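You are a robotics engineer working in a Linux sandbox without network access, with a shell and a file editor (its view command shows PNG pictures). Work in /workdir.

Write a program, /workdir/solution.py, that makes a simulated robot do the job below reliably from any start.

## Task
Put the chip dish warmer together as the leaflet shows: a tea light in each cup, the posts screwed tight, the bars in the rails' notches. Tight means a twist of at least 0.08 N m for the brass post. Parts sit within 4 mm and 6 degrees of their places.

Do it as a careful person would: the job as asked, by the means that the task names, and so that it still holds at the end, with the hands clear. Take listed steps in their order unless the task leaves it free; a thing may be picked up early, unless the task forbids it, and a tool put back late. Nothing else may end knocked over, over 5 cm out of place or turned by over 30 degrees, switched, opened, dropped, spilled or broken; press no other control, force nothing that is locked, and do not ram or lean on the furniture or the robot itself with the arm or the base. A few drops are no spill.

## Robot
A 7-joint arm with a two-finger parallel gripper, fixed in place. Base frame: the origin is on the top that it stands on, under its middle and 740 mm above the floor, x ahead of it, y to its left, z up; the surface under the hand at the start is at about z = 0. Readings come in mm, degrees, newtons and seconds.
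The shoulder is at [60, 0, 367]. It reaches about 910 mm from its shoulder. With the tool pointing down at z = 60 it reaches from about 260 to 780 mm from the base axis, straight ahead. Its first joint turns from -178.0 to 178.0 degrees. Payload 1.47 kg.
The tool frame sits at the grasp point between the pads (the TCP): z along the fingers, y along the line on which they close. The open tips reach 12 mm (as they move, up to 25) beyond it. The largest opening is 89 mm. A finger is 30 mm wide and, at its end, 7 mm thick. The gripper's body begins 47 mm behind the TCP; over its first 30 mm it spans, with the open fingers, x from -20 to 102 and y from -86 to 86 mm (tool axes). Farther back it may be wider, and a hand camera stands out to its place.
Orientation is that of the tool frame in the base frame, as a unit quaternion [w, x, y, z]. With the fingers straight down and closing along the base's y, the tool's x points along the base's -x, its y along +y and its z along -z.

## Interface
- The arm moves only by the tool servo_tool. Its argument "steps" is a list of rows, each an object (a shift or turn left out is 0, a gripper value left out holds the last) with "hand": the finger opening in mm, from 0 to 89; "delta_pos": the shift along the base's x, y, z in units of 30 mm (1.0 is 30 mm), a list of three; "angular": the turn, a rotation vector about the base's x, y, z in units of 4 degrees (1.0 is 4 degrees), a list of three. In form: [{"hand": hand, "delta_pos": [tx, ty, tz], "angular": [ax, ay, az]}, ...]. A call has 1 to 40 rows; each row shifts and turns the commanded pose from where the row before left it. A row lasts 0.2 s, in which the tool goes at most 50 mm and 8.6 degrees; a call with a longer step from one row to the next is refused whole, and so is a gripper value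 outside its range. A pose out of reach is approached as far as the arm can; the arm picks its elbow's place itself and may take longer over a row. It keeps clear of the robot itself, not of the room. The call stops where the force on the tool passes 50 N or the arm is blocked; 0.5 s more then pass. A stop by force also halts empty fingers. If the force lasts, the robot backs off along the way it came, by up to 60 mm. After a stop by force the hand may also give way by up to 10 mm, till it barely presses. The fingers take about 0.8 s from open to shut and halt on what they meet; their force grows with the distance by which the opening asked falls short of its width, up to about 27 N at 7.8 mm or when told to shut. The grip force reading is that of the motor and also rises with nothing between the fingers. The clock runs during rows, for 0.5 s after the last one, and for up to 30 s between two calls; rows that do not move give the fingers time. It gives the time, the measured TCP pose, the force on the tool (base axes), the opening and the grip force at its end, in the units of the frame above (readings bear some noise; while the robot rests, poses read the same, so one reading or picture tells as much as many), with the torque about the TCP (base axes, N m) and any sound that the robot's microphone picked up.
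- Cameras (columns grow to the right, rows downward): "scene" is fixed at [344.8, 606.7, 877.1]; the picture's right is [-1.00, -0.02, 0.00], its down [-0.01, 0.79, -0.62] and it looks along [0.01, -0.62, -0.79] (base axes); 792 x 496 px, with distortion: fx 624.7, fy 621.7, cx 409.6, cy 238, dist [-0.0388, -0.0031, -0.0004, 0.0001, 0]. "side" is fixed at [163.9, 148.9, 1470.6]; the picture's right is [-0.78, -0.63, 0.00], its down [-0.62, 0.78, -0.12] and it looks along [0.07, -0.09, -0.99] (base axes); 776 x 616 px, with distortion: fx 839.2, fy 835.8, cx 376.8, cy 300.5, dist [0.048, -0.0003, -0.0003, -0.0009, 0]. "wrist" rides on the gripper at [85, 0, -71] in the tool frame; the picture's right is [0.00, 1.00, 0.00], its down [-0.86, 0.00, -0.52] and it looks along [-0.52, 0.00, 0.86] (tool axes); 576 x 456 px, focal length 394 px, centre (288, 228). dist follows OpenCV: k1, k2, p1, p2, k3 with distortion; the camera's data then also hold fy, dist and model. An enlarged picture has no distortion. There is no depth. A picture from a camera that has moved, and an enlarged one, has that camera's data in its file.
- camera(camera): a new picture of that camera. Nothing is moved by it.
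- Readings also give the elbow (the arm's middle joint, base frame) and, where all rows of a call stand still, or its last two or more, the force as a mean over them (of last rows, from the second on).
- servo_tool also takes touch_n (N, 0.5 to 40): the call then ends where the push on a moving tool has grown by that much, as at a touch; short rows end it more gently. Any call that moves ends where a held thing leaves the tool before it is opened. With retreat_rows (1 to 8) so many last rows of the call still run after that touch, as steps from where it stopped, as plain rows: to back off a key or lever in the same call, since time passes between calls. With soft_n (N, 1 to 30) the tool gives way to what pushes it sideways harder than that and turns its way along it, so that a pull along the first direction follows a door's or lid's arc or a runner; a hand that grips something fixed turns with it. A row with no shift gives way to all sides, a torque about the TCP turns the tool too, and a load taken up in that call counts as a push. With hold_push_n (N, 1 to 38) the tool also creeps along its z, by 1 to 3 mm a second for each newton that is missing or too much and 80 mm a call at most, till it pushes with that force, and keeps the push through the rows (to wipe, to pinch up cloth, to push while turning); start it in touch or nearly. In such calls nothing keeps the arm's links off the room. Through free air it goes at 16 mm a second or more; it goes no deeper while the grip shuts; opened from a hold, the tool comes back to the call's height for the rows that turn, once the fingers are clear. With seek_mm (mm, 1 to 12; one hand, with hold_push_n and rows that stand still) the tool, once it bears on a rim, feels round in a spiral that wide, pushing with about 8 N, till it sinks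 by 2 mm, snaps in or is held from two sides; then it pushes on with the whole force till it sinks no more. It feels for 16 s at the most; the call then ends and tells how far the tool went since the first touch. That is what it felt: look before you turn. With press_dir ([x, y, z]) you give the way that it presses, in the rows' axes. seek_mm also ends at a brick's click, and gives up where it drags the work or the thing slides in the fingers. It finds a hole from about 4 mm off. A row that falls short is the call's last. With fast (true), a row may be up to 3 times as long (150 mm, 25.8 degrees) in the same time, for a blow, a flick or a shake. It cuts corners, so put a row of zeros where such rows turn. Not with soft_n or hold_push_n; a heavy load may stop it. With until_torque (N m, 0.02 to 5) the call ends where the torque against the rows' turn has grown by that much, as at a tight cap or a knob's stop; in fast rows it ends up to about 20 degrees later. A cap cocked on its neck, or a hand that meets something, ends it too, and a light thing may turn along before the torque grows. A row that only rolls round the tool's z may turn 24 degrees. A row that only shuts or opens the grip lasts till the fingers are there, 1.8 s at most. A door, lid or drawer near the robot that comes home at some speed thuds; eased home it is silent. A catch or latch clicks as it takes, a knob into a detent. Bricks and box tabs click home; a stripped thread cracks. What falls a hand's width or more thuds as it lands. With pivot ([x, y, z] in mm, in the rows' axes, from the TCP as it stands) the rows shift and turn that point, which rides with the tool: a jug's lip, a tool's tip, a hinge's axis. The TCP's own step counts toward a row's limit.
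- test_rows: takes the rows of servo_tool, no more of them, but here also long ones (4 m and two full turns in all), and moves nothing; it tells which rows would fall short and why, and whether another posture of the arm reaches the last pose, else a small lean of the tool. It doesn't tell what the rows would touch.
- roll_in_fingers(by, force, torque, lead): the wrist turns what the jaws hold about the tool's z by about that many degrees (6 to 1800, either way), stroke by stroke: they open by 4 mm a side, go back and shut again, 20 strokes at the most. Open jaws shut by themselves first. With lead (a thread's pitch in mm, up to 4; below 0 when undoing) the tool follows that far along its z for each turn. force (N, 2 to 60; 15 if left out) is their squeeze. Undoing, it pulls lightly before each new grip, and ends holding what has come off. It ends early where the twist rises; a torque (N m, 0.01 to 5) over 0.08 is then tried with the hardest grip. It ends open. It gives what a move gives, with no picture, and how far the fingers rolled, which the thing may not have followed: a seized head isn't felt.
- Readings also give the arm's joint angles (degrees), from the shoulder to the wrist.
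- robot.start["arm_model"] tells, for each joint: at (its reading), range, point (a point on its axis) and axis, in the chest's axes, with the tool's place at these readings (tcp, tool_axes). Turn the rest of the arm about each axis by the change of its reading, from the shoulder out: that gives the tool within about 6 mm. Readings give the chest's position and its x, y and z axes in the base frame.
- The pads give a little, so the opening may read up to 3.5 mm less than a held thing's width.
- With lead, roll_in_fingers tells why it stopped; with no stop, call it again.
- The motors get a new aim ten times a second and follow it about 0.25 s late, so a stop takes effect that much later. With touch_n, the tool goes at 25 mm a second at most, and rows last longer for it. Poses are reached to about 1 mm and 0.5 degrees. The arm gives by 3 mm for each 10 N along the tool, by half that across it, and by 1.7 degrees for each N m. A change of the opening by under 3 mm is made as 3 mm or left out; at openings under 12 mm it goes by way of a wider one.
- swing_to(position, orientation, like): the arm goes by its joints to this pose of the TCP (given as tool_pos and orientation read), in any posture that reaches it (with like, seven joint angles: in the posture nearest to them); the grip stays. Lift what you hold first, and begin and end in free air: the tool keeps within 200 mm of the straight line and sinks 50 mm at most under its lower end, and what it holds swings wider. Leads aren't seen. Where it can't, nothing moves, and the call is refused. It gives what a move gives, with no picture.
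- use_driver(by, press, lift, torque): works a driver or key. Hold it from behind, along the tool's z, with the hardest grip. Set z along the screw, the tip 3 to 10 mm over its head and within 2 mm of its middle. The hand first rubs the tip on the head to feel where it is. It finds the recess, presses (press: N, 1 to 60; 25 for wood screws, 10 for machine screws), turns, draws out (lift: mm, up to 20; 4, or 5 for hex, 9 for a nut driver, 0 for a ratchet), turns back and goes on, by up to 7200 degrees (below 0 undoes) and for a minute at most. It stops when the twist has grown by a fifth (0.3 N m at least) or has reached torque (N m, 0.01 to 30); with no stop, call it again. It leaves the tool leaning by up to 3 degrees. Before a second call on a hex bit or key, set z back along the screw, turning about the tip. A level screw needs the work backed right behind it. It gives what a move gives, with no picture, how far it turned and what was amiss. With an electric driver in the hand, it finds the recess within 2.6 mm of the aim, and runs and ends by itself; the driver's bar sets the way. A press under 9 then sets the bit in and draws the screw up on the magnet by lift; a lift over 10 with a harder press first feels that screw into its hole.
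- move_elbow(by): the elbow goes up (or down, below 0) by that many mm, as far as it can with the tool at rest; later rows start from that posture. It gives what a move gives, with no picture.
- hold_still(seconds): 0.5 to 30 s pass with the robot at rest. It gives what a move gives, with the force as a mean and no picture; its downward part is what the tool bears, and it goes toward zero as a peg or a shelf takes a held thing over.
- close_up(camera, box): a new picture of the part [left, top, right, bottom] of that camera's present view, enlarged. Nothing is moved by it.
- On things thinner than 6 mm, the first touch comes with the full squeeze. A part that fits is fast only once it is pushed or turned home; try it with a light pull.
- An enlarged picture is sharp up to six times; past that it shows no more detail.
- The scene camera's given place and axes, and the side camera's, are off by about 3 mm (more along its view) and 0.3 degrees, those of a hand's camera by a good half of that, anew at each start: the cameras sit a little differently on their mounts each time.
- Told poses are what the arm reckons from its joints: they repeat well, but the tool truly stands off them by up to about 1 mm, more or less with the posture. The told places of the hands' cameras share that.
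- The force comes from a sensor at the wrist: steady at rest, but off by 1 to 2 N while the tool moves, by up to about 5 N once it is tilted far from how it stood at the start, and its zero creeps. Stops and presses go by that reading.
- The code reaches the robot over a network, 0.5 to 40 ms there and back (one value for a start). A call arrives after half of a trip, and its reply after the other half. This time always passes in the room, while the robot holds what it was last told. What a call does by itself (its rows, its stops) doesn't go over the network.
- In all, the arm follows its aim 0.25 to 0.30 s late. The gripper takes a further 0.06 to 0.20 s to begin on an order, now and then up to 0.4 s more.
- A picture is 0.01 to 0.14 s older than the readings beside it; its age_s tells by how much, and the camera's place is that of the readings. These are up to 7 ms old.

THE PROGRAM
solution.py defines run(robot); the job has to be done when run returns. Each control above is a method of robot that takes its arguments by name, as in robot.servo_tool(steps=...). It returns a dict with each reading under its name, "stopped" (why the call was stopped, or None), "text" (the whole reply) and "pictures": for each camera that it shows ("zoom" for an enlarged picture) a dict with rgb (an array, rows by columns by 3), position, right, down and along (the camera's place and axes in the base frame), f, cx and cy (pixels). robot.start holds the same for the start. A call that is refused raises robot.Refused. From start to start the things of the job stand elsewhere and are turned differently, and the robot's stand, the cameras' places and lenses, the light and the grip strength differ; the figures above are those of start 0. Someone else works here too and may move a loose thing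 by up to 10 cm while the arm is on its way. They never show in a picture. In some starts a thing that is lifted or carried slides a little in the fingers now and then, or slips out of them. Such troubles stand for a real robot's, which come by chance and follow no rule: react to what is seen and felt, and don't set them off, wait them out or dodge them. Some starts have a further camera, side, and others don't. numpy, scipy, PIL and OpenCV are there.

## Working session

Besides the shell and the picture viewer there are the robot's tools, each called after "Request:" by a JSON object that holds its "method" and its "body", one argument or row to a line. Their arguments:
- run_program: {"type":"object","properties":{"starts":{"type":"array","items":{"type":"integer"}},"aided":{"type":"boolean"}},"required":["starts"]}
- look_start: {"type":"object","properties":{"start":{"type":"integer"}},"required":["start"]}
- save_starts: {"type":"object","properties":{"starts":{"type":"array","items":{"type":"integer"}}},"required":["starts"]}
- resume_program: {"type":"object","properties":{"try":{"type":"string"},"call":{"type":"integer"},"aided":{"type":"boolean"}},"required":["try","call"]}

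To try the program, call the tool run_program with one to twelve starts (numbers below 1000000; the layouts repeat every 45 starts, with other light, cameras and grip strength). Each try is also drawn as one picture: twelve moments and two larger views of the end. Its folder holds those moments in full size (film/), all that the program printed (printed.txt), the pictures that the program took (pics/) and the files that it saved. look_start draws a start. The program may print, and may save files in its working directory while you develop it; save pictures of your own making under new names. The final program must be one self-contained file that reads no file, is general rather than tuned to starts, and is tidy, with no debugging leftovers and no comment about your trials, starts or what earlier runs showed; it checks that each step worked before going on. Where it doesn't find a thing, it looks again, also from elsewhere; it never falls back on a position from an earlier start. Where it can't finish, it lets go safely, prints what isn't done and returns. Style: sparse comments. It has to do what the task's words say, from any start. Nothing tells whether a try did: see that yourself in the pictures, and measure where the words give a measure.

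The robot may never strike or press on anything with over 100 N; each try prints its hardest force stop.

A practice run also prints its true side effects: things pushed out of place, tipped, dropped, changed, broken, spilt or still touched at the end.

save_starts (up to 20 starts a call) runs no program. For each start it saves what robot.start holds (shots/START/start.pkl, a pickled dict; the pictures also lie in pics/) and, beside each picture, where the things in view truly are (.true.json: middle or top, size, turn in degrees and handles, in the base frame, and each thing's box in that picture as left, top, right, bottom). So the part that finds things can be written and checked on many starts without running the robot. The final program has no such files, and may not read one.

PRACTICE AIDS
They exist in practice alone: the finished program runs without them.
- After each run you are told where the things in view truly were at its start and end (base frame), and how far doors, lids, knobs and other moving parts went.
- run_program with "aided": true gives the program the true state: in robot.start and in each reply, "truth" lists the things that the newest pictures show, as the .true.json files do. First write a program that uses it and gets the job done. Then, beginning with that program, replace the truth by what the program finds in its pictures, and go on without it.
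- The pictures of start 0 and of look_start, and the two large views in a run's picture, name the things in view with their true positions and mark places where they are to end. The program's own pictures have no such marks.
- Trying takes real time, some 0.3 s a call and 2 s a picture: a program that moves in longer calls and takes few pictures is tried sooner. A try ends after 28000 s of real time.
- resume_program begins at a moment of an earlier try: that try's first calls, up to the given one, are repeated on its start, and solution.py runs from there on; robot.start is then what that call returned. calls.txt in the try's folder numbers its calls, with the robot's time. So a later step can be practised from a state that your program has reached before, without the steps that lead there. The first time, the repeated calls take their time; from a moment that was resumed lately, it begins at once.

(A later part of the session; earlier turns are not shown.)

Request:
{"method": "run_program", "body": {
  "starts": [253,254,255,256,258,259,260,268,212,217,218,226]
}}

```text
start 253: the program ran to its end; ended at 771 s after 385 calls; force stops 0; side effects: none; picture: runs/064_start253/film.png
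truly, at the start (base frame, mm): candle cup middle [606.0, 118.0, 17.0], turned -160.0 degrees; tea light middle [589.0, 29.0, 20.0], turned -121.0 degrees; candle cup middle [650.0, 59.0, 17.0], turned -49.0 degrees; tea light middle [436.0, 90.0, 20.0], turned 112.0 degrees; candle cup middle [598.0, -70.0, 7.0], turned -51.0 degrees; tea light middle [356.0, 57.0, 20.0], turned 54.0 degrees; notched rail middle [82.0, -453.0, 18.0], turned 50.0 degrees; notched rail middle [122.0, -334.0, 18.0], turned -135.0 degrees; grid bar middle [99.0, -191.0, 18.0], turned -135.0 degrees; grid bar middle [59.0, -231.0, 18.0], turned -135.0 degrees; grid bar middle [20.0, -270.0, 18.0], turned -135.0 degrees; grid bar middle [-20.0, -310.0, 18.0], turned -135.0 degrees; brass post middle [427.0, 275.0, 18.0], turned 179.0 degrees; brass post middle [402.0, 187.0, 21.0], turned -98.0 degrees; brass post middle [347.0, 226.0, 11.0], turned 147.0 degrees; brass post middle [328.0, 182.0, 11.0], turned 124.0 degrees
truly, at the end (base frame, mm): candle cup middle [301.0, -111.0, 31.0], turned 117.0 degrees; tea light middle [274.0, -165.0, 38.0], turned -162.0 degrees; candle cup middle [274.0, -165.0, 31.0], turned -93.0 degrees; tea light middle [325.0, -57.0, 38.0], turned 118.0 degrees; candle cup middle [326.0, -56.0, 31.0], turned -69.0 degrees; tea light middle [300.0, -112.0, 38.0], turned 58.0 degrees; notched rail middle [351.0, -135.0, 82.0], turned 65.0 degrees; notched rail middle [250.0, -87.0, 82.0], turned -115.0 degrees; grid bar middle [333.0, -44.0, 90.0], turned -115.0 degrees; grid bar middle [269.0, -179.0, 90.0], turned -115.0 degrees; grid bar middle [291.0, -134.0, 90.0], turned -115.0 degrees; grid bar middle [311.0, -88.0, 90.0], turned -115.0 degrees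; brass post middle [295.0, 11.0, 57.0], turned 40.0 degrees; brass post middle [396.0, -37.0, 57.0], turned 133.0 degrees; brass post middle [304.0, -232.0, 57.0], turned -40.0 degrees; brass post middle [203.0, -185.0, 57.0], turned -37.0 degrees
Trying again: stopped in row 4: the held thing left the tool; the commanded pose is now the measured one.
Trying again: the post is not where it was.
All assembled.

start 254: the program ran to its end; ended at 717 s after 359 calls; force stops 0; side effects: none; picture: runs/064_start254/film.png
truly, at the start (base frame, mm): candle cup middle [644.0, 42.0, 15.0], turned 36.0 degrees; tea light middle [523.0, 142.0, 20.0], turned -135.0 degrees; candle cup middle [521.0, 45.0, 17.0], turned -43.0 degrees; tea light middle [449.0, 101.0, 20.0], turned -96.0 degrees; candle cup middle [600.0, -67.0, 7.0], turned 87.0 degrees; tea light middle [359.0, 61.0, 20.0], turned -170.0 degrees; notched rail middle [83.0, -453.0, 18.0], turned -144.0 degrees; notched rail middle [122.0, -334.0, 18.0], turned -135.0 degrees; grid bar middle [99.0, -191.0, 18.0], turned -135.0 degrees; grid bar middle [59.0, -231.0, 18.0], turned -135.0 degrees; grid bar middle [20.0, -270.0, 18.0], turned -135.0 degrees; grid bar middle [-20.0, -310.0, 18.0], turned -135.0 degrees; brass post middle [408.0, 201.0, 21.0], turned -61.0 degrees; brass post middle [424.0, 170.0, 43.0], turned -135.0 degrees; brass post middle [367.0, 139.0, 21.0], turned -91.0 degrees; brass post middle [339.0, 208.0, 14.0], turned 80.0 degrees
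truly, at the end (base frame, mm): candle cup middle [322.0, -60.0, 31.0], turned -22.0 degrees; tea light middle [271.0, -167.0, 38.0], turned 170.0 degrees; candle cup middle [271.0, -168.0, 31.0], turned -80.0 degrees; tea light middle [321.0, -60.0, 38.0], turned -131.0 degrees; candle cup middle [298.0, -115.0, 31.0], turned 80.0 degrees; tea light middle [298.0, -114.0, 38.0], turned -156.0 degrees; notched rail middle [246.0, -90.0, 82.0], turned -115.0 degrees; notched rail middle [348.0, -139.0, 82.0], turned -116.0 degrees; grid bar middle [329.0, -47.0, 90.0], turned -116.0 degrees; grid bar middle [265.0, -182.0, 90.0], turned -116.0 degrees; grid bar middle [286.0, -137.0, 90.0], turned -116.0 degrees; grid bar middle [308.0, -92.0, 90.0], turned -116.0 degrees; brass post middle [293.0, 8.0, 57.0], turned 167.0 degrees; brass post middle [394.0, -40.0, 57.0], turned -169.0 degrees; brass post middle [301.0, -235.0, 57.0], turned -92.0 degrees; brass post middle [200.0, -187.0, 57.0], turned -13.0 degrees
All assembled.

start 255: the program ran to its end; ended at 787 s after 395 calls; force stops 0; side effects: none; picture: runs/064_start255/film.png
truly, at the start (base frame, mm): candle cup middle [562.0, 113.0, 17.0], turned -143.0 degrees; tea light middle [604.0, 14.0, 20.0], turned 87.0 degrees; candle cup middle [527.0, 25.0, 17.0], turned -135.0 degrees; tea light middle [646.0, 80.0, 20.0], turned 47.0 degrees; candle cup middle [436.0, -92.0, 17.0], turned -125.0 degrees; tea light middle [498.0, 180.0, 20.0], turned -144.0 degrees; notched rail middle [168.0, -380.0, 18.0], turned -135.0 degrees; notched rail middle [56.0, -395.0, 18.0], turned 42.0 degrees; grid bar middle [99.0, -191.0, 18.0], turned -135.0 degrees; grid bar middle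 [59.0, -231.0, 18.0], turned -135.0 degrees; grid bar middle [20.0, -270.0, 18.0], turned -135.0 degrees; grid bar middle [-20.0, -310.0, 18.0], turned -135.0 degrees; brass post middle [468.0, 301.0, 11.0], turned 72.0 degrees; brass post middle [376.0, 143.0, 21.0], turned -99.0 degrees; brass post middle [385.0, 192.0, 21.0], turned -18.0 degrees; brass post middle [292.0, 141.0, 11.0], turned 136.0 degrees
truly, at the end (base frame, mm): candle cup middle [297.0, -111.0, 31.0], turned -136.0 degrees; tea light middle [272.0, -166.0, 38.0], turned 40.0 degrees; candle cup middle [324.0, -57.0, 31.0], turned -134.0 degrees; tea light middle [297.0, -111.0, 38.0], turned 50.0 degrees; candle cup middle [272.0, -165.0, 31.0], turned -142.0 degrees; tea light middle [325.0, -57.0, 38.0], turned -139.0 degrees; notched rail middle [347.0, -136.0, 82.0], turned -116.0 degrees; notched rail middle [247.0, -87.0, 82.0], turned 64.0 degrees; grid bar middle [330.0, -44.0, 90.0], turned -116.0 degrees; grid bar middle [264.0, -178.0, 90.0], turned -116.0 degrees; grid bar middle [286.0, -134.0, 90.0], turned -116.0 degrees; grid bar middle [308.0, -89.0, 90.0], turned -116.0 degrees; brass post middle [301.0, -233.0, 57.0], turned -8.0 degrees; brass post middle [294.0, 11.0, 57.0], turned 154.0 degrees; brass post middle [395.0, -38.0, 57.0], turned 136.0 degrees; brass post middle [200.0, -184.0, 57.0], turned 97.0 degrees
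Trying again: the cup is not where it was.
Trying again: stopped in row 14: the held thing left the tool; the commanded pose is now the measured one.
All assembled.

start 256: the program ran to its end; ended at 760 s after 368 calls; force stops 0; side effects: none; picture: runs/064_start256/film.png
truly, at the start (base frame, mm): candle cup middle [591.0, 117.0, 17.0], turned 51.0 degrees; tea light middle [498.0, 161.0, 20.0], turned -105.0 degrees; candle cup middle [527.0, 25.0, 17.0], turned -135.0 degrees; tea light middle [443.0, 120.0, 20.0], turned 135.0 degrees; candle cup middle [333.0, -194.0, 17.0], turned -54.0 degrees; tea light middle [666.0, 81.0, 17.0], turned -126.0 degrees; notched rail middle [168.0, -380.0, 18.0], turned -135.0 degrees; notched rail middle [122.0, -334.0, 18.0], turned -135.0 degrees; grid bar middle [99.0, -191.0, 18.0], turned -135.0 degrees; grid bar middle [59.0, -231.0, 18.0], turned -135.0 degrees; grid bar middle [20.0, -270.0, 18.0], turned -135.0 degrees; grid bar middle [-20.0, -310.0, 18.0], turned -135.0 degrees; brass post middle [399.0, 279.0, 11.0], turned 50.0 degrees; brass post middle [351.0, 213.0, 12.0], turned 69.0 degrees; brass post middle [393.0, 181.0, 21.0], turned -69.0 degrees; brass post middle [382.0, 95.0, 21.0], turned -30.0 degrees
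truly, at the end (base frame, mm): candle cup middle [299.0, -111.0, 31.0], turned -39.0 degrees; tea light middle [298.0, -111.0, 38.0], turned -113.0 degrees; candle cup middle [274.0, -164.0, 31.0], turned -170.0 degrees; tea light middle [274.0, -164.0, 38.0], turned 80.0 degrees; candle cup middle [325.0, -56.0, 31.0], turned -5.0 degrees; tea light middle [325.0, -56.0, 38.0], turned -88.0 degrees; notched rail middle [249.0, -88.0, 82.0], turned -115.0 degrees; notched rail middle [349.0, -135.0, 82.0], turned -115.0 degrees; grid bar middle [331.0, -44.0, 90.0], turned -115.0 degrees; grid bar middle [267.0, -179.0, 90.0], turned -115.0 degrees; grid bar middle [289.0, -134.0, 90.0], turned -115.0 degrees; grid bar middle [309.0, -90.0, 90.0], turned -115.0 degrees; brass post middle [295.0, 11.0, 57.0], turned 18.0 degrees; brass post middle [203.0, -185.0, 57.0], turned 59.0 degrees; brass post middle [396.0, -37.0, 57.0], turned -104.0 degrees; brass post middle [304.0, -232.0, 57.0], turned -178.0 degrees
Trying again: the post is not where it was.
All assembled.

start 258: the program ran to its end; ended at 814 s after 415 calls; force stops 0; side effects: none; picture: runs/064_start258/film.png
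truly, at the start (base frame, mm): candle cup middle [643.0, 43.0, 16.0], turned -2.0 degrees; tea light middle [544.0, 127.0, 20.0], turned 63.0 degrees; candle cup middle [544.0, 20.0, 17.0], turned -3.0 degrees; tea light middle [407.0, 39.0, 20.0], turned -173.0 degrees; candle cup middle [470.0, -32.0, 17.0], turned -135.0 degrees; tea light middle [489.0, 186.0, 20.0], turned 36.0 degrees; notched rail middle [168.0, -380.0, 18.0], turned -135.0 degrees; notched rail middle [-44.0, -364.0, 16.0], turned -51.0 degrees; grid bar middle [99.0, -191.0, 18.0], turned -135.0 degrees; grid bar middle [59.0, -231.0, 18.0], turned -135.0 degrees; grid bar middle [20.0, -270.0, 18.0], turned -135.0 degrees; grid bar middle [-20.0, -310.0, 18.0], turned -135.0 degrees; brass post middle [428.0, 251.0, 21.0], turned 174.0 degrees; brass post middle [347.0, 225.0, 11.0], turned 174.0 degrees; brass post middle [370.0, 151.0, 21.0], turned 157.0 degrees; brass post middle [306.0, 174.0, 11.0], turned -45.0 degrees
truly, at the end (base frame, mm): candle cup middle [324.0, -56.0, 31.0], turned -60.0 degrees; tea light middle [272.0, -163.0, 38.0], turned 8.0 degrees; candle cup middle [272.0, -163.0, 31.0], turned -41.0 degrees; tea light middle [298.0, -111.0, 38.0], turned 145.0 degrees; candle cup middle [298.0, -111.0, 31.0], turned 153.0 degrees; tea light middle [323.0, -57.0, 38.0], turned 20.0 degrees; notched rail middle [249.0, -85.0, 82.0], turned -116.0 degrees; notched rail middle [349.0, -134.0, 82.0], turned 64.0 degrees; grid bar middle [332.0, -42.0, 90.0], turned -116.0 degrees; grid bar middle [266.0, -177.0, 90.0], turned -116.0 degrees; grid bar middle [287.0, -132.0, 90.0], turned -116.0 degrees; grid bar middle [310.0, -87.0, 90.0], turned -116.0 degrees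; brass post middle [396.0, -37.0, 57.0], turned -17.0 degrees; brass post middle [296.0, 12.0, 57.0], turned 63.0 degrees; brass post middle [301.0, -231.0, 57.0], turned -38.0 degrees; brass post middle [201.0, -182.0, 57.0], turned -73.0 degrees
Trying again: stopped in row 4: the held thing left the tool; the commanded pose is now the measured one.
Trying again: stopped in row 1: the held thing left the tool; the commanded pose is now the measured one.
Trying again: the bar is not where it was.
All assembled.

start 259: the program ran to its end; ended at 724 s after 355 calls; force stops 0; side effects: none; picture: runs/064_start259/film.png
truly, at the start (base frame, mm): candle cup middle [594.0, 153.0, 14.0], turned 133.0 degrees; tea light middle [536.0, 194.0, 20.0], turned -31.0 degrees; candle cup middle [591.0, -10.0, 16.0], turned 48.0 degrees; tea light middle [400.0, 71.0, 20.0], turned 98.0 degrees; candle cup middle [453.0, -102.0, 17.0], turned 174.0 degrees; tea light middle [559.0, 50.0, 20.0], turned -143.0 degrees; notched rail middle [168.0, -380.0, 18.0], turned -135.0 degrees; notched rail middle [122.0, -334.0, 18.0], turned -135.0 degrees; grid bar middle [99.0, -191.0, 18.0], turned -135.0 degrees; grid bar middle [59.0, -231.0, 18.0], turned -135.0 degrees; grid bar middle [20.0, -270.0, 18.0], turned -135.0 degrees; grid bar middle [-45.0, -325.0, 18.0], turned 36.0 degrees; brass post middle [387.0, 297.0, 11.0], turned -63.0 degrees; brass post middle [394.0, 177.0, 21.0], turned -119.0 degrees; brass post middle [312.0, 174.0, 11.0], turned 76.0 degrees; brass post middle [331.0, 111.0, 21.0], turned 161.0 degrees
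truly, at the end (base frame, mm): candle cup middle [298.0, -112.0, 31.0], turned 32.0 degrees; tea light middle [297.0, -112.0, 38.0], turned -90.0 degrees; candle cup middle [324.0, -58.0, 31.0], turned 23.0 degrees; tea light middle [272.0, -165.0, 38.0], turned 49.0 degrees; candle cup middle [273.0, -166.0, 31.0], turned 147.0 degrees; tea light middle [324.0, -57.0, 38.0], turned -171.0 degrees; notched rail middle [249.0, -87.0, 82.0], turned -115.0 degrees; notched rail middle [349.0, -135.0, 82.0], turned -115.0 degrees; grid bar middle [330.0, -43.0, 90.0], turned -115.0 degrees; grid bar middle [266.0, -179.0, 90.0], turned -115.0 degrees; grid bar middle [289.0, -134.0, 90.0], turned -115.0 degrees; grid bar middle [310.0, -88.0, 90.0], turned 65.0 degrees; brass post middle [294.0, 10.0, 57.0], turned -94.0 degrees; brass post middle [395.0, -38.0, 57.0], turned -30.0 degrees; brass post middle [201.0, -185.0, 57.0], turned -37.0 degrees; brass post middle [302.0, -233.0, 57.0], turned 72.0 degrees
All assembled.

start 260: the program ran to its end; ended at 819 s after 413 calls; force stops 0; side effects: none; picture: runs/064_start260/film.png
truly, at the start (base frame, mm): candle cup middle [516.0, 205.0, 17.0], turned -43.0 degrees; tea light middle [607.0, 3.0, 17.0], turned 105.0 degrees; candle cup middle [595.0, 154.0, 14.0], turned -144.0 degrees; tea light middle [448.0, 141.0, 20.0], turned -60.0 degrees; candle cup middle [432.0, -118.0, 17.0], turned -150.0 degrees; tea light middle [477.0, 67.0, 20.0], turned -102.0 degrees; notched rail middle [168.0, -380.0, 18.0], turned -135.0 degrees; notched rail middle [122.0, -334.0, 18.0], turned -135.0 degrees; grid bar middle [-42.0, -342.0, 18.0], turned -141.0 degrees; grid bar middle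 [59.0, -231.0, 18.0], turned -135.0 degrees; grid bar middle [20.0, -270.0, 18.0], turned -135.0 degrees; grid bar middle [-20.0, -310.0, 18.0], turned -135.0 degrees; brass post middle [426.0, 224.0, 21.0], turned -144.0 degrees; brass post middle [320.0, 130.0, 21.0], turned -107.0 degrees; brass post middle [302.0, 187.0, 11.0], turned 21.0 degrees; brass post middle [379.0, 113.0, 21.0], turned -56.0 degrees
truly, at the end (base frame, mm): candle cup middle [298.0, -113.0, 31.0], turned -123.0 degrees; tea light middle [324.0, -58.0, 38.0], turned 81.0 degrees; candle cup middle [324.0, -58.0, 31.0], turned -165.0 degrees; tea light middle [272.0, -165.0, 38.0], turned -123.0 degrees; candle cup middle [272.0, -165.0, 31.0], turned -177.0 degrees; tea light middle [298.0, -113.0, 38.0], turned -131.0 degrees; notched rail middle [247.0, -89.0, 82.0], turned -115.0 degrees; notched rail middle [348.0, -138.0, 82.0], turned -116.0 degrees; grid bar middle [265.0, -181.0, 90.0], turned -116.0 degrees; grid bar middle [308.0, -92.0, 90.0], turned -116.0 degrees; grid bar middle [286.0, -136.0, 90.0], turned -115.0 degrees; grid bar middle [330.0, -46.0, 90.0], turned -116.0 degrees; brass post middle [294.0, 9.0, 57.0], turned 152.0 degrees; brass post middle [301.0, -234.0, 57.0], turned -76.0 degrees; brass post middle [200.0, -185.0, 57.0], turned -75.0 degrees; brass post middle [395.0, -40.0, 57.0], turned 144.0 degrees
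Trying again: the cup is not where it was.
Trying again: the cup is not where it was.
Trying again: stopped in row 4: the held thing left the tool; the commanded pose is now the measured one.
All assembled.

start 268: the program ran to its end; ended at 823 s after 412 calls; force stops 0; side effects: none; picture: runs/064_start268/film.png
truly, at the start (base frame, mm): candle cup middle [636.0, 114.0, 14.0], turned 84.0 degrees; tea light middle [556.0, -1.0, 20.0], turned 139.0 degrees; candle cup middle [462.0, 105.0, 17.0], turned -174.0 degrees; tea light middle [569.0, 183.0, 15.0], turned 150.0 degrees; candle cup middle [469.0, -85.0, 17.0], turned -173.0 degrees; tea light middle [379.0, 51.0, 20.0], turned 38.0 degrees; notched rail middle [168.0, -380.0, 18.0], turned -135.0 degrees; notched rail middle [122.0, -334.0, 18.0], turned -135.0 degrees; grid bar middle [99.0, -191.0, 18.0], turned -135.0 degrees; grid bar middle [59.0, -231.0, 18.0], turned -135.0 degrees; grid bar middle [20.0, -270.0, 18.0], turned -135.0 degrees; grid bar middle [-20.0, -310.0, 18.0], turned -135.0 degrees; brass post middle [409.0, 288.0, 11.0], turned 92.0 degrees; brass post middle [316.0, 135.0, 21.0], turned 145.0 degrees; brass post middle [330.0, 185.0, 17.0], turned -175.0 degrees; brass post middle [275.0, 155.0, 11.0], turned -47.0 degrees
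truly, at the end (base frame, mm): candle cup middle [322.0, -57.0, 31.0], turned 116.0 degrees; tea light middle [271.0, -164.0, 38.0], turned 97.0 degrees; candle cup middle [271.0, -165.0, 31.0], turned 134.0 degrees; tea light middle [322.0, -57.0, 38.0], turned 157.0 degrees; candle cup middle [297.0, -111.0, 31.0], turned -148.0 degrees; tea light middle [297.0, -110.0, 38.0], turned -1.0 degrees; notched rail middle [348.0, -134.0, 82.0], turned -115.0 degrees; notched rail middle [247.0, -86.0, 82.0], turned -115.0 degrees; grid bar middle [330.0, -43.0, 90.0], turned -115.0 degrees; grid bar middle [265.0, -179.0, 90.0], turned -115.0 degrees; grid bar middle [286.0, -133.0, 90.0], turned -115.0 degrees; grid bar middle [309.0, -87.0, 90.0], turned -116.0 degrees; brass post middle [394.0, -37.0, 57.0], turned 3.0 degrees; brass post middle [301.0, -232.0, 57.0], turned 12.0 degrees; brass post middle [200.0, -184.0, 57.0], turned 169.0 degrees; brass post middle [293.0, 11.0, 57.0], turned 157.0 degrees
Trying again: the post is not where it was.
Trying again: stopped in row 5: the held thing left the tool; the commanded pose is now the measured one.
Trying again: stopped in row 4: the held thing left the tool; the commanded pose is now the measured one.
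All assembled.

start 212: the program ran to its end; ended at 756 s after 399 calls; force stops 0; side effects: none; picture: runs/064_start212/film.png
truly, at the start (base frame, mm): candle cup middle [577.0, -24.0, 16.0], turned 17.0 degrees; tea light middle [365.0, -10.0, 20.0], turned -170.0 degrees; candle cup middle [632.0, 33.0, 16.0], turned 20.0 degrees; tea light middle [383.0, 62.0, 20.0], turned 146.0 degrees; candle cup middle [408.0, -141.0, 17.0], turned -79.0 degrees; tea light middle [518.0, 21.0, 20.0], turned -108.0 degrees; notched rail middle [132.0, -415.0, 18.0], turned -135.0 degrees; notched rail middle [87.0, -370.0, 18.0], turned -135.0 degrees; grid bar middle [64.0, -226.0, 18.0], turned -135.0 degrees; grid bar middle [24.0, -266.0, 18.0], turned -135.0 degrees; grid bar middle [-15.0, -305.0, 18.0], turned -135.0 degrees; grid bar middle [-55.0, -345.0, 18.0], turned -135.0 degrees; brass post middle [398.0, 269.0, 11.0], turned 58.0 degrees; brass post middle [270.0, 83.0, 21.0], turned -37.0 degrees; brass post middle [320.0, 124.0, 21.0], turned -64.0 degrees; brass post middle [293.0, 23.0, 21.0], turned -122.0 degrees
truly, at the end (base frame, mm): candle cup middle [257.0, -153.0, 31.0], turned -42.0 degrees; tea light middle [294.0, -108.0, 38.0], turned -172.0 degrees; candle cup middle [294.0, -108.0, 31.0], turned -75.0 degrees; tea light middle [256.0, -152.0, 38.0], turned 49.0 degrees; candle cup middle [219.0, -201.0, 31.0], turned -112.0 degrees; tea light middle [218.0, -201.0, 38.0], turned -157.0 degrees; notched rail middle [214.0, -119.0, 82.0], turned -129.0 degrees; notched rail middle [300.0, -191.0, 82.0], turned -129.0 degrees; grid bar middle [304.0, -97.0, 90.0], turned -129.0 degrees; grid bar middle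 [241.0, -174.0, 90.0], turned -129.0 degrees; grid bar middle [272.0, -135.0, 90.0], turned -129.0 degrees; grid bar middle [209.0, -213.0, 90.0], turned -129.0 degrees; brass post middle [369.0, -106.0, 57.0], turned -5.0 degrees; brass post middle [145.0, -202.0, 57.0], turned 93.0 degrees; brass post middle [232.0, -273.0, 57.0], turned 131.0 degrees; brass post middle [282.0, -35.0, 57.0], turned 156.0 degrees
Trying again: the grip missed the post.
All assembled.

start 217: the program ran to its end; ended at 778 s after 407 calls; force stops 0; side effects: none; picture: runs/064_start217/film.png
truly, at the start (base frame, mm): candle cup middle [578.0, 4.0, 17.0], turned -129.0 degrees; tea light middle [464.0, 156.0, 20.0], turned -35.0 degrees; candle cup middle [478.0, 3.0, 17.0], turned 21.0 degrees; tea light middle [431.0, 50.0, 20.0], turned -135.0 degrees; candle cup middle [393.0, -127.0, 17.0], turned -66.0 degrees; tea light middle [371.0, 10.0, 20.0], turned -104.0 degrees; notched rail middle [132.0, -415.0, 18.0], turned -135.0 degrees; notched rail middle [87.0, -370.0, 18.0], turned -135.0 degrees; grid bar middle [64.0, -226.0, 18.0], turned -135.0 degrees; grid bar middle [24.0, -266.0, 18.0], turned -135.0 degrees; grid bar middle [-15.0, -305.0, 18.0], turned -135.0 degrees; grid bar middle [-55.0, -345.0, 18.0], turned -135.0 degrees; brass post middle [394.0, 186.0, 21.0], turned 95.0 degrees; brass post middle [324.0, 173.0, 18.0], turned 168.0 degrees; brass post middle [290.0, 19.0, 21.0], turned -166.0 degrees; brass post middle [285.0, 148.0, 14.0], turned -141.0 degrees
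truly, at the end (base frame, mm): candle cup middle [287.0, -117.0, 31.0], turned -129.0 degrees; tea light middle [287.0, -116.0, 38.0], turned -84.0 degrees; candle cup middle [211.0, -210.0, 31.0], turned -38.0 degrees; tea light middle [249.0, -163.0, 38.0], turned -178.0 degrees; candle cup middle [249.0, -164.0, 31.0], turned -162.0 degrees; tea light middle [210.0, -209.0, 38.0], turned -162.0 degrees; notched rail middle [207.0, -127.0, 82.0], turned -130.0 degrees; notched rail middle [291.0, -198.0, 82.0], turned -130.0 degrees; grid bar middle [297.0, -106.0, 90.0], turned -130.0 degrees; grid bar middle [233.0, -182.0, 90.0], turned -130.0 degrees; grid bar middle [265.0, -143.0, 90.0], turned -130.0 degrees; grid bar middle [201.0, -220.0, 90.0], turned -130.0 degrees; brass post middle [361.0, -116.0, 57.0], turned -11.0 degrees; brass post middle [274.0, -44.0, 57.0], turned 20.0 degrees; brass post middle [136.0, -211.0, 57.0], turned 78.0 degrees; brass post middle [223.0, -282.0, 57.0], turned -80.0 degrees
Trying again: the cup is not where it was.
Trying again: no way to take the post.
All assembled.

start 218: the program ran to its end; ended at 766 s after 376 calls; force stops 0; side effects: none; picture: runs/064_start218/film.png
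truly, at the start (base frame, mm): candle cup middle [552.0, 64.0, 17.0], turned 109.0 degrees; tea light middle [486.0, 163.0, 20.0], turned 22.0 degrees; candle cup middle [555.0, -48.0, 15.0], turned -91.0 degrees; tea light middle [431.0, 50.0, 20.0], turned -135.0 degrees; candle cup middle [305.0, -248.0, 17.0], turned 66.0 degrees; tea light middle [487.0, -3.0, 20.0], turned -32.0 degrees; notched rail middle [132.0, -415.0, 18.0], turned -135.0 degrees; notched rail middle [87.0, -370.0, 18.0], turned -135.0 degrees; grid bar middle [64.0, -226.0, 18.0], turned -135.0 degrees; grid bar middle [24.0, -266.0, 18.0], turned -135.0 degrees; grid bar middle [-15.0, -305.0, 18.0], turned -135.0 degrees; grid bar middle [-55.0, -345.0, 18.0], turned -135.0 degrees; brass post middle [372.0, 189.0, 21.0], turned 9.0 degrees; brass post middle [344.0, 137.0, 21.0], turned -151.0 degrees; brass post middle [304.0, 122.0, 21.0], turned -103.0 degrees; brass post middle [281.0, 168.0, 11.0], turned -31.0 degrees
truly, at the end (base frame, mm): candle cup middle [250.0, -162.0, 31.0], turned 118.0 degrees; tea light middle [288.0, -115.0, 38.0], turned -26.0 degrees; candle cup middle [289.0, -115.0, 31.0], turned -145.0 degrees; tea light middle [250.0, -162.0, 38.0], turned 149.0 degrees; candle cup middle [212.0, -208.0, 31.0], turned 91.0 degrees; tea light middle [211.0, -207.0, 38.0], turned -89.0 degrees; notched rail middle [207.0, -125.0, 82.0], turned -130.0 degrees; notched rail middle [293.0, -197.0, 82.0], turned -130.0 degrees; grid bar middle [298.0, -103.0, 90.0], turned -130.0 degrees; grid bar middle [233.0, -180.0, 90.0], turned -130.0 degrees; grid bar middle [266.0, -142.0, 90.0], turned -130.0 degrees; grid bar middle [201.0, -218.0, 90.0], turned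 -130.0 degrees; brass post middle [363.0, -114.0, 57.0], turned 134.0 degrees; brass post middle [224.0, -280.0, 57.0], turned -81.0 degrees; brass post middle [277.0, -42.0, 57.0], turned 130.0 degrees; brass post middle [138.0, -208.0, 57.0], turned 72.0 degrees
All assembled.

start 226: the program ran to its end; ended at 855 s after 439 calls; force stops 0; side effects: none; picture: runs/064_start226/film.png
truly, at the start (base frame, mm): candle cup middle [603.0, 59.0, 17.0], turned 80.0 degrees; tea light middle [516.0, 156.0, 18.0], turned -169.0 degrees; candle cup middle [509.0, -37.0, 17.0], turned 135.0 degrees; tea light middle [554.0, -3.0, 20.0], turned 46.0 degrees; candle cup middle [414.0, -112.0, 17.0], turned 71.0 degrees; tea light middle [481.0, 81.0, 20.0], turned 119.0 degrees; notched rail middle [132.0, -415.0, 18.0], turned -135.0 degrees; notched rail middle [87.0, -370.0, 18.0], turned -135.0 degrees; grid bar middle [64.0, -226.0, 18.0], turned -135.0 degrees; grid bar middle [24.0, -266.0, 18.0], turned -135.0 degrees; grid bar middle [-15.0, -305.0, 18.0], turned -135.0 degrees; grid bar middle [-55.0, -345.0, 18.0], turned -135.0 degrees; brass post middle [389.0, 279.0, 11.0], turned 156.0 degrees; brass post middle [316.0, 89.0, 21.0], turned 75.0 degrees; brass post middle [309.0, 195.0, 11.0], turned -23.0 degrees; brass post middle [271.0, 154.0, 11.0], turned -98.0 degrees
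truly, at the end (base frame, mm): candle cup middle [262.0, -142.0, 31.0], turned -17.0 degrees; tea light middle [298.0, -93.0, 38.0], turned 178.0 degrees; candle cup middle [298.0, -93.0, 31.0], turned 161.0 degrees; tea light middle [229.0, -192.0, 38.0], turned -3.0 degrees; candle cup middle [229.0, -192.0, 31.0], turned 34.0 degrees; tea light middle [262.0, -142.0, 38.0], turned 78.0 degrees; notched rail middle [216.0, -110.0, 82.0], turned -125.0 degrees; notched rail middle [309.0, -174.0, 82.0], turned -124.0 degrees; grid bar middle [220.0, -203.0, 90.0], turned -125.0 degrees; grid bar middle [248.0, -162.0, 90.0], turned -125.0 degrees; grid bar middle [306.0, -80.0, 90.0], turned 56.0 degrees; grid bar middle [276.0, -121.0, 90.0], turned -125.0 degrees; brass post middle [370.0, -86.0, 57.0], turned 135.0 degrees; brass post middle [247.0, -263.0, 57.0], turned -49.0 degrees; brass post middle [278.0, -22.0, 57.0], turned -72.0 degrees; brass post middle [155.0, -199.0, 57.0], turned 127.0 degrees
Trying again: stopped in row 5: the held thing left the tool; the commanded pose is now the measured one.
Trying again: stopped in row 6: the held thing left the tool; the commanded pose is now the measured one.
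Trying again: stopped in row 4: the held thing left the tool; the commanded pose is now the measured one.
All assembled.
```

View /workdir/runs/064_start226/film.png

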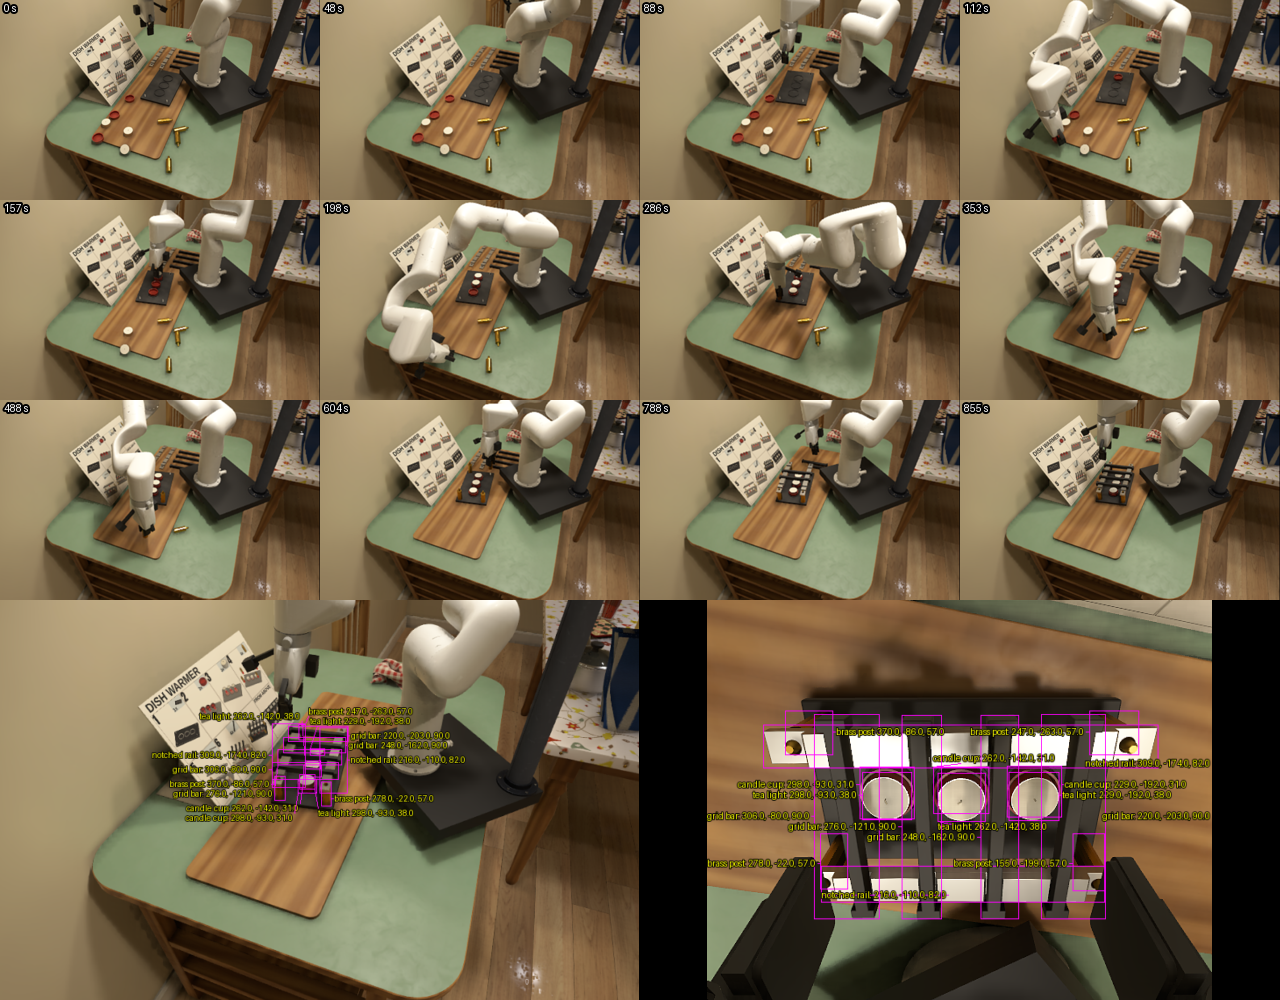

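```bash
cd /workdir; md5sum solution.py; cat runs/064_start226/printed.txt; ls runs/064_start226 runs/064_start226/pics | head -20
```

```text
88d0c65c2766b064608b325cc8e290a0  solution.py
Trying again: stopped in row 5: the held thing left the tool; the commanded pose is now the measured one.
Trying again: stopped in row 6: the held thing left the tool; the commanded pose is now the measured one.
Trying again: stopped in row 4: the held thing left the tool; the commanded pose is now the measured one.
All assembled.
runs/064_start226:
calls.txt
film
film.png
pics
printed.txt
solution.py

runs/064_start226/pics:
000_scene.json
000_scene.png
000_side.json
000_side.png
000_wrist.json
000_wrist.png
001_scene.json
001_scene.png
004_wrist.json
004_wrist.png
006_wrist.json
```

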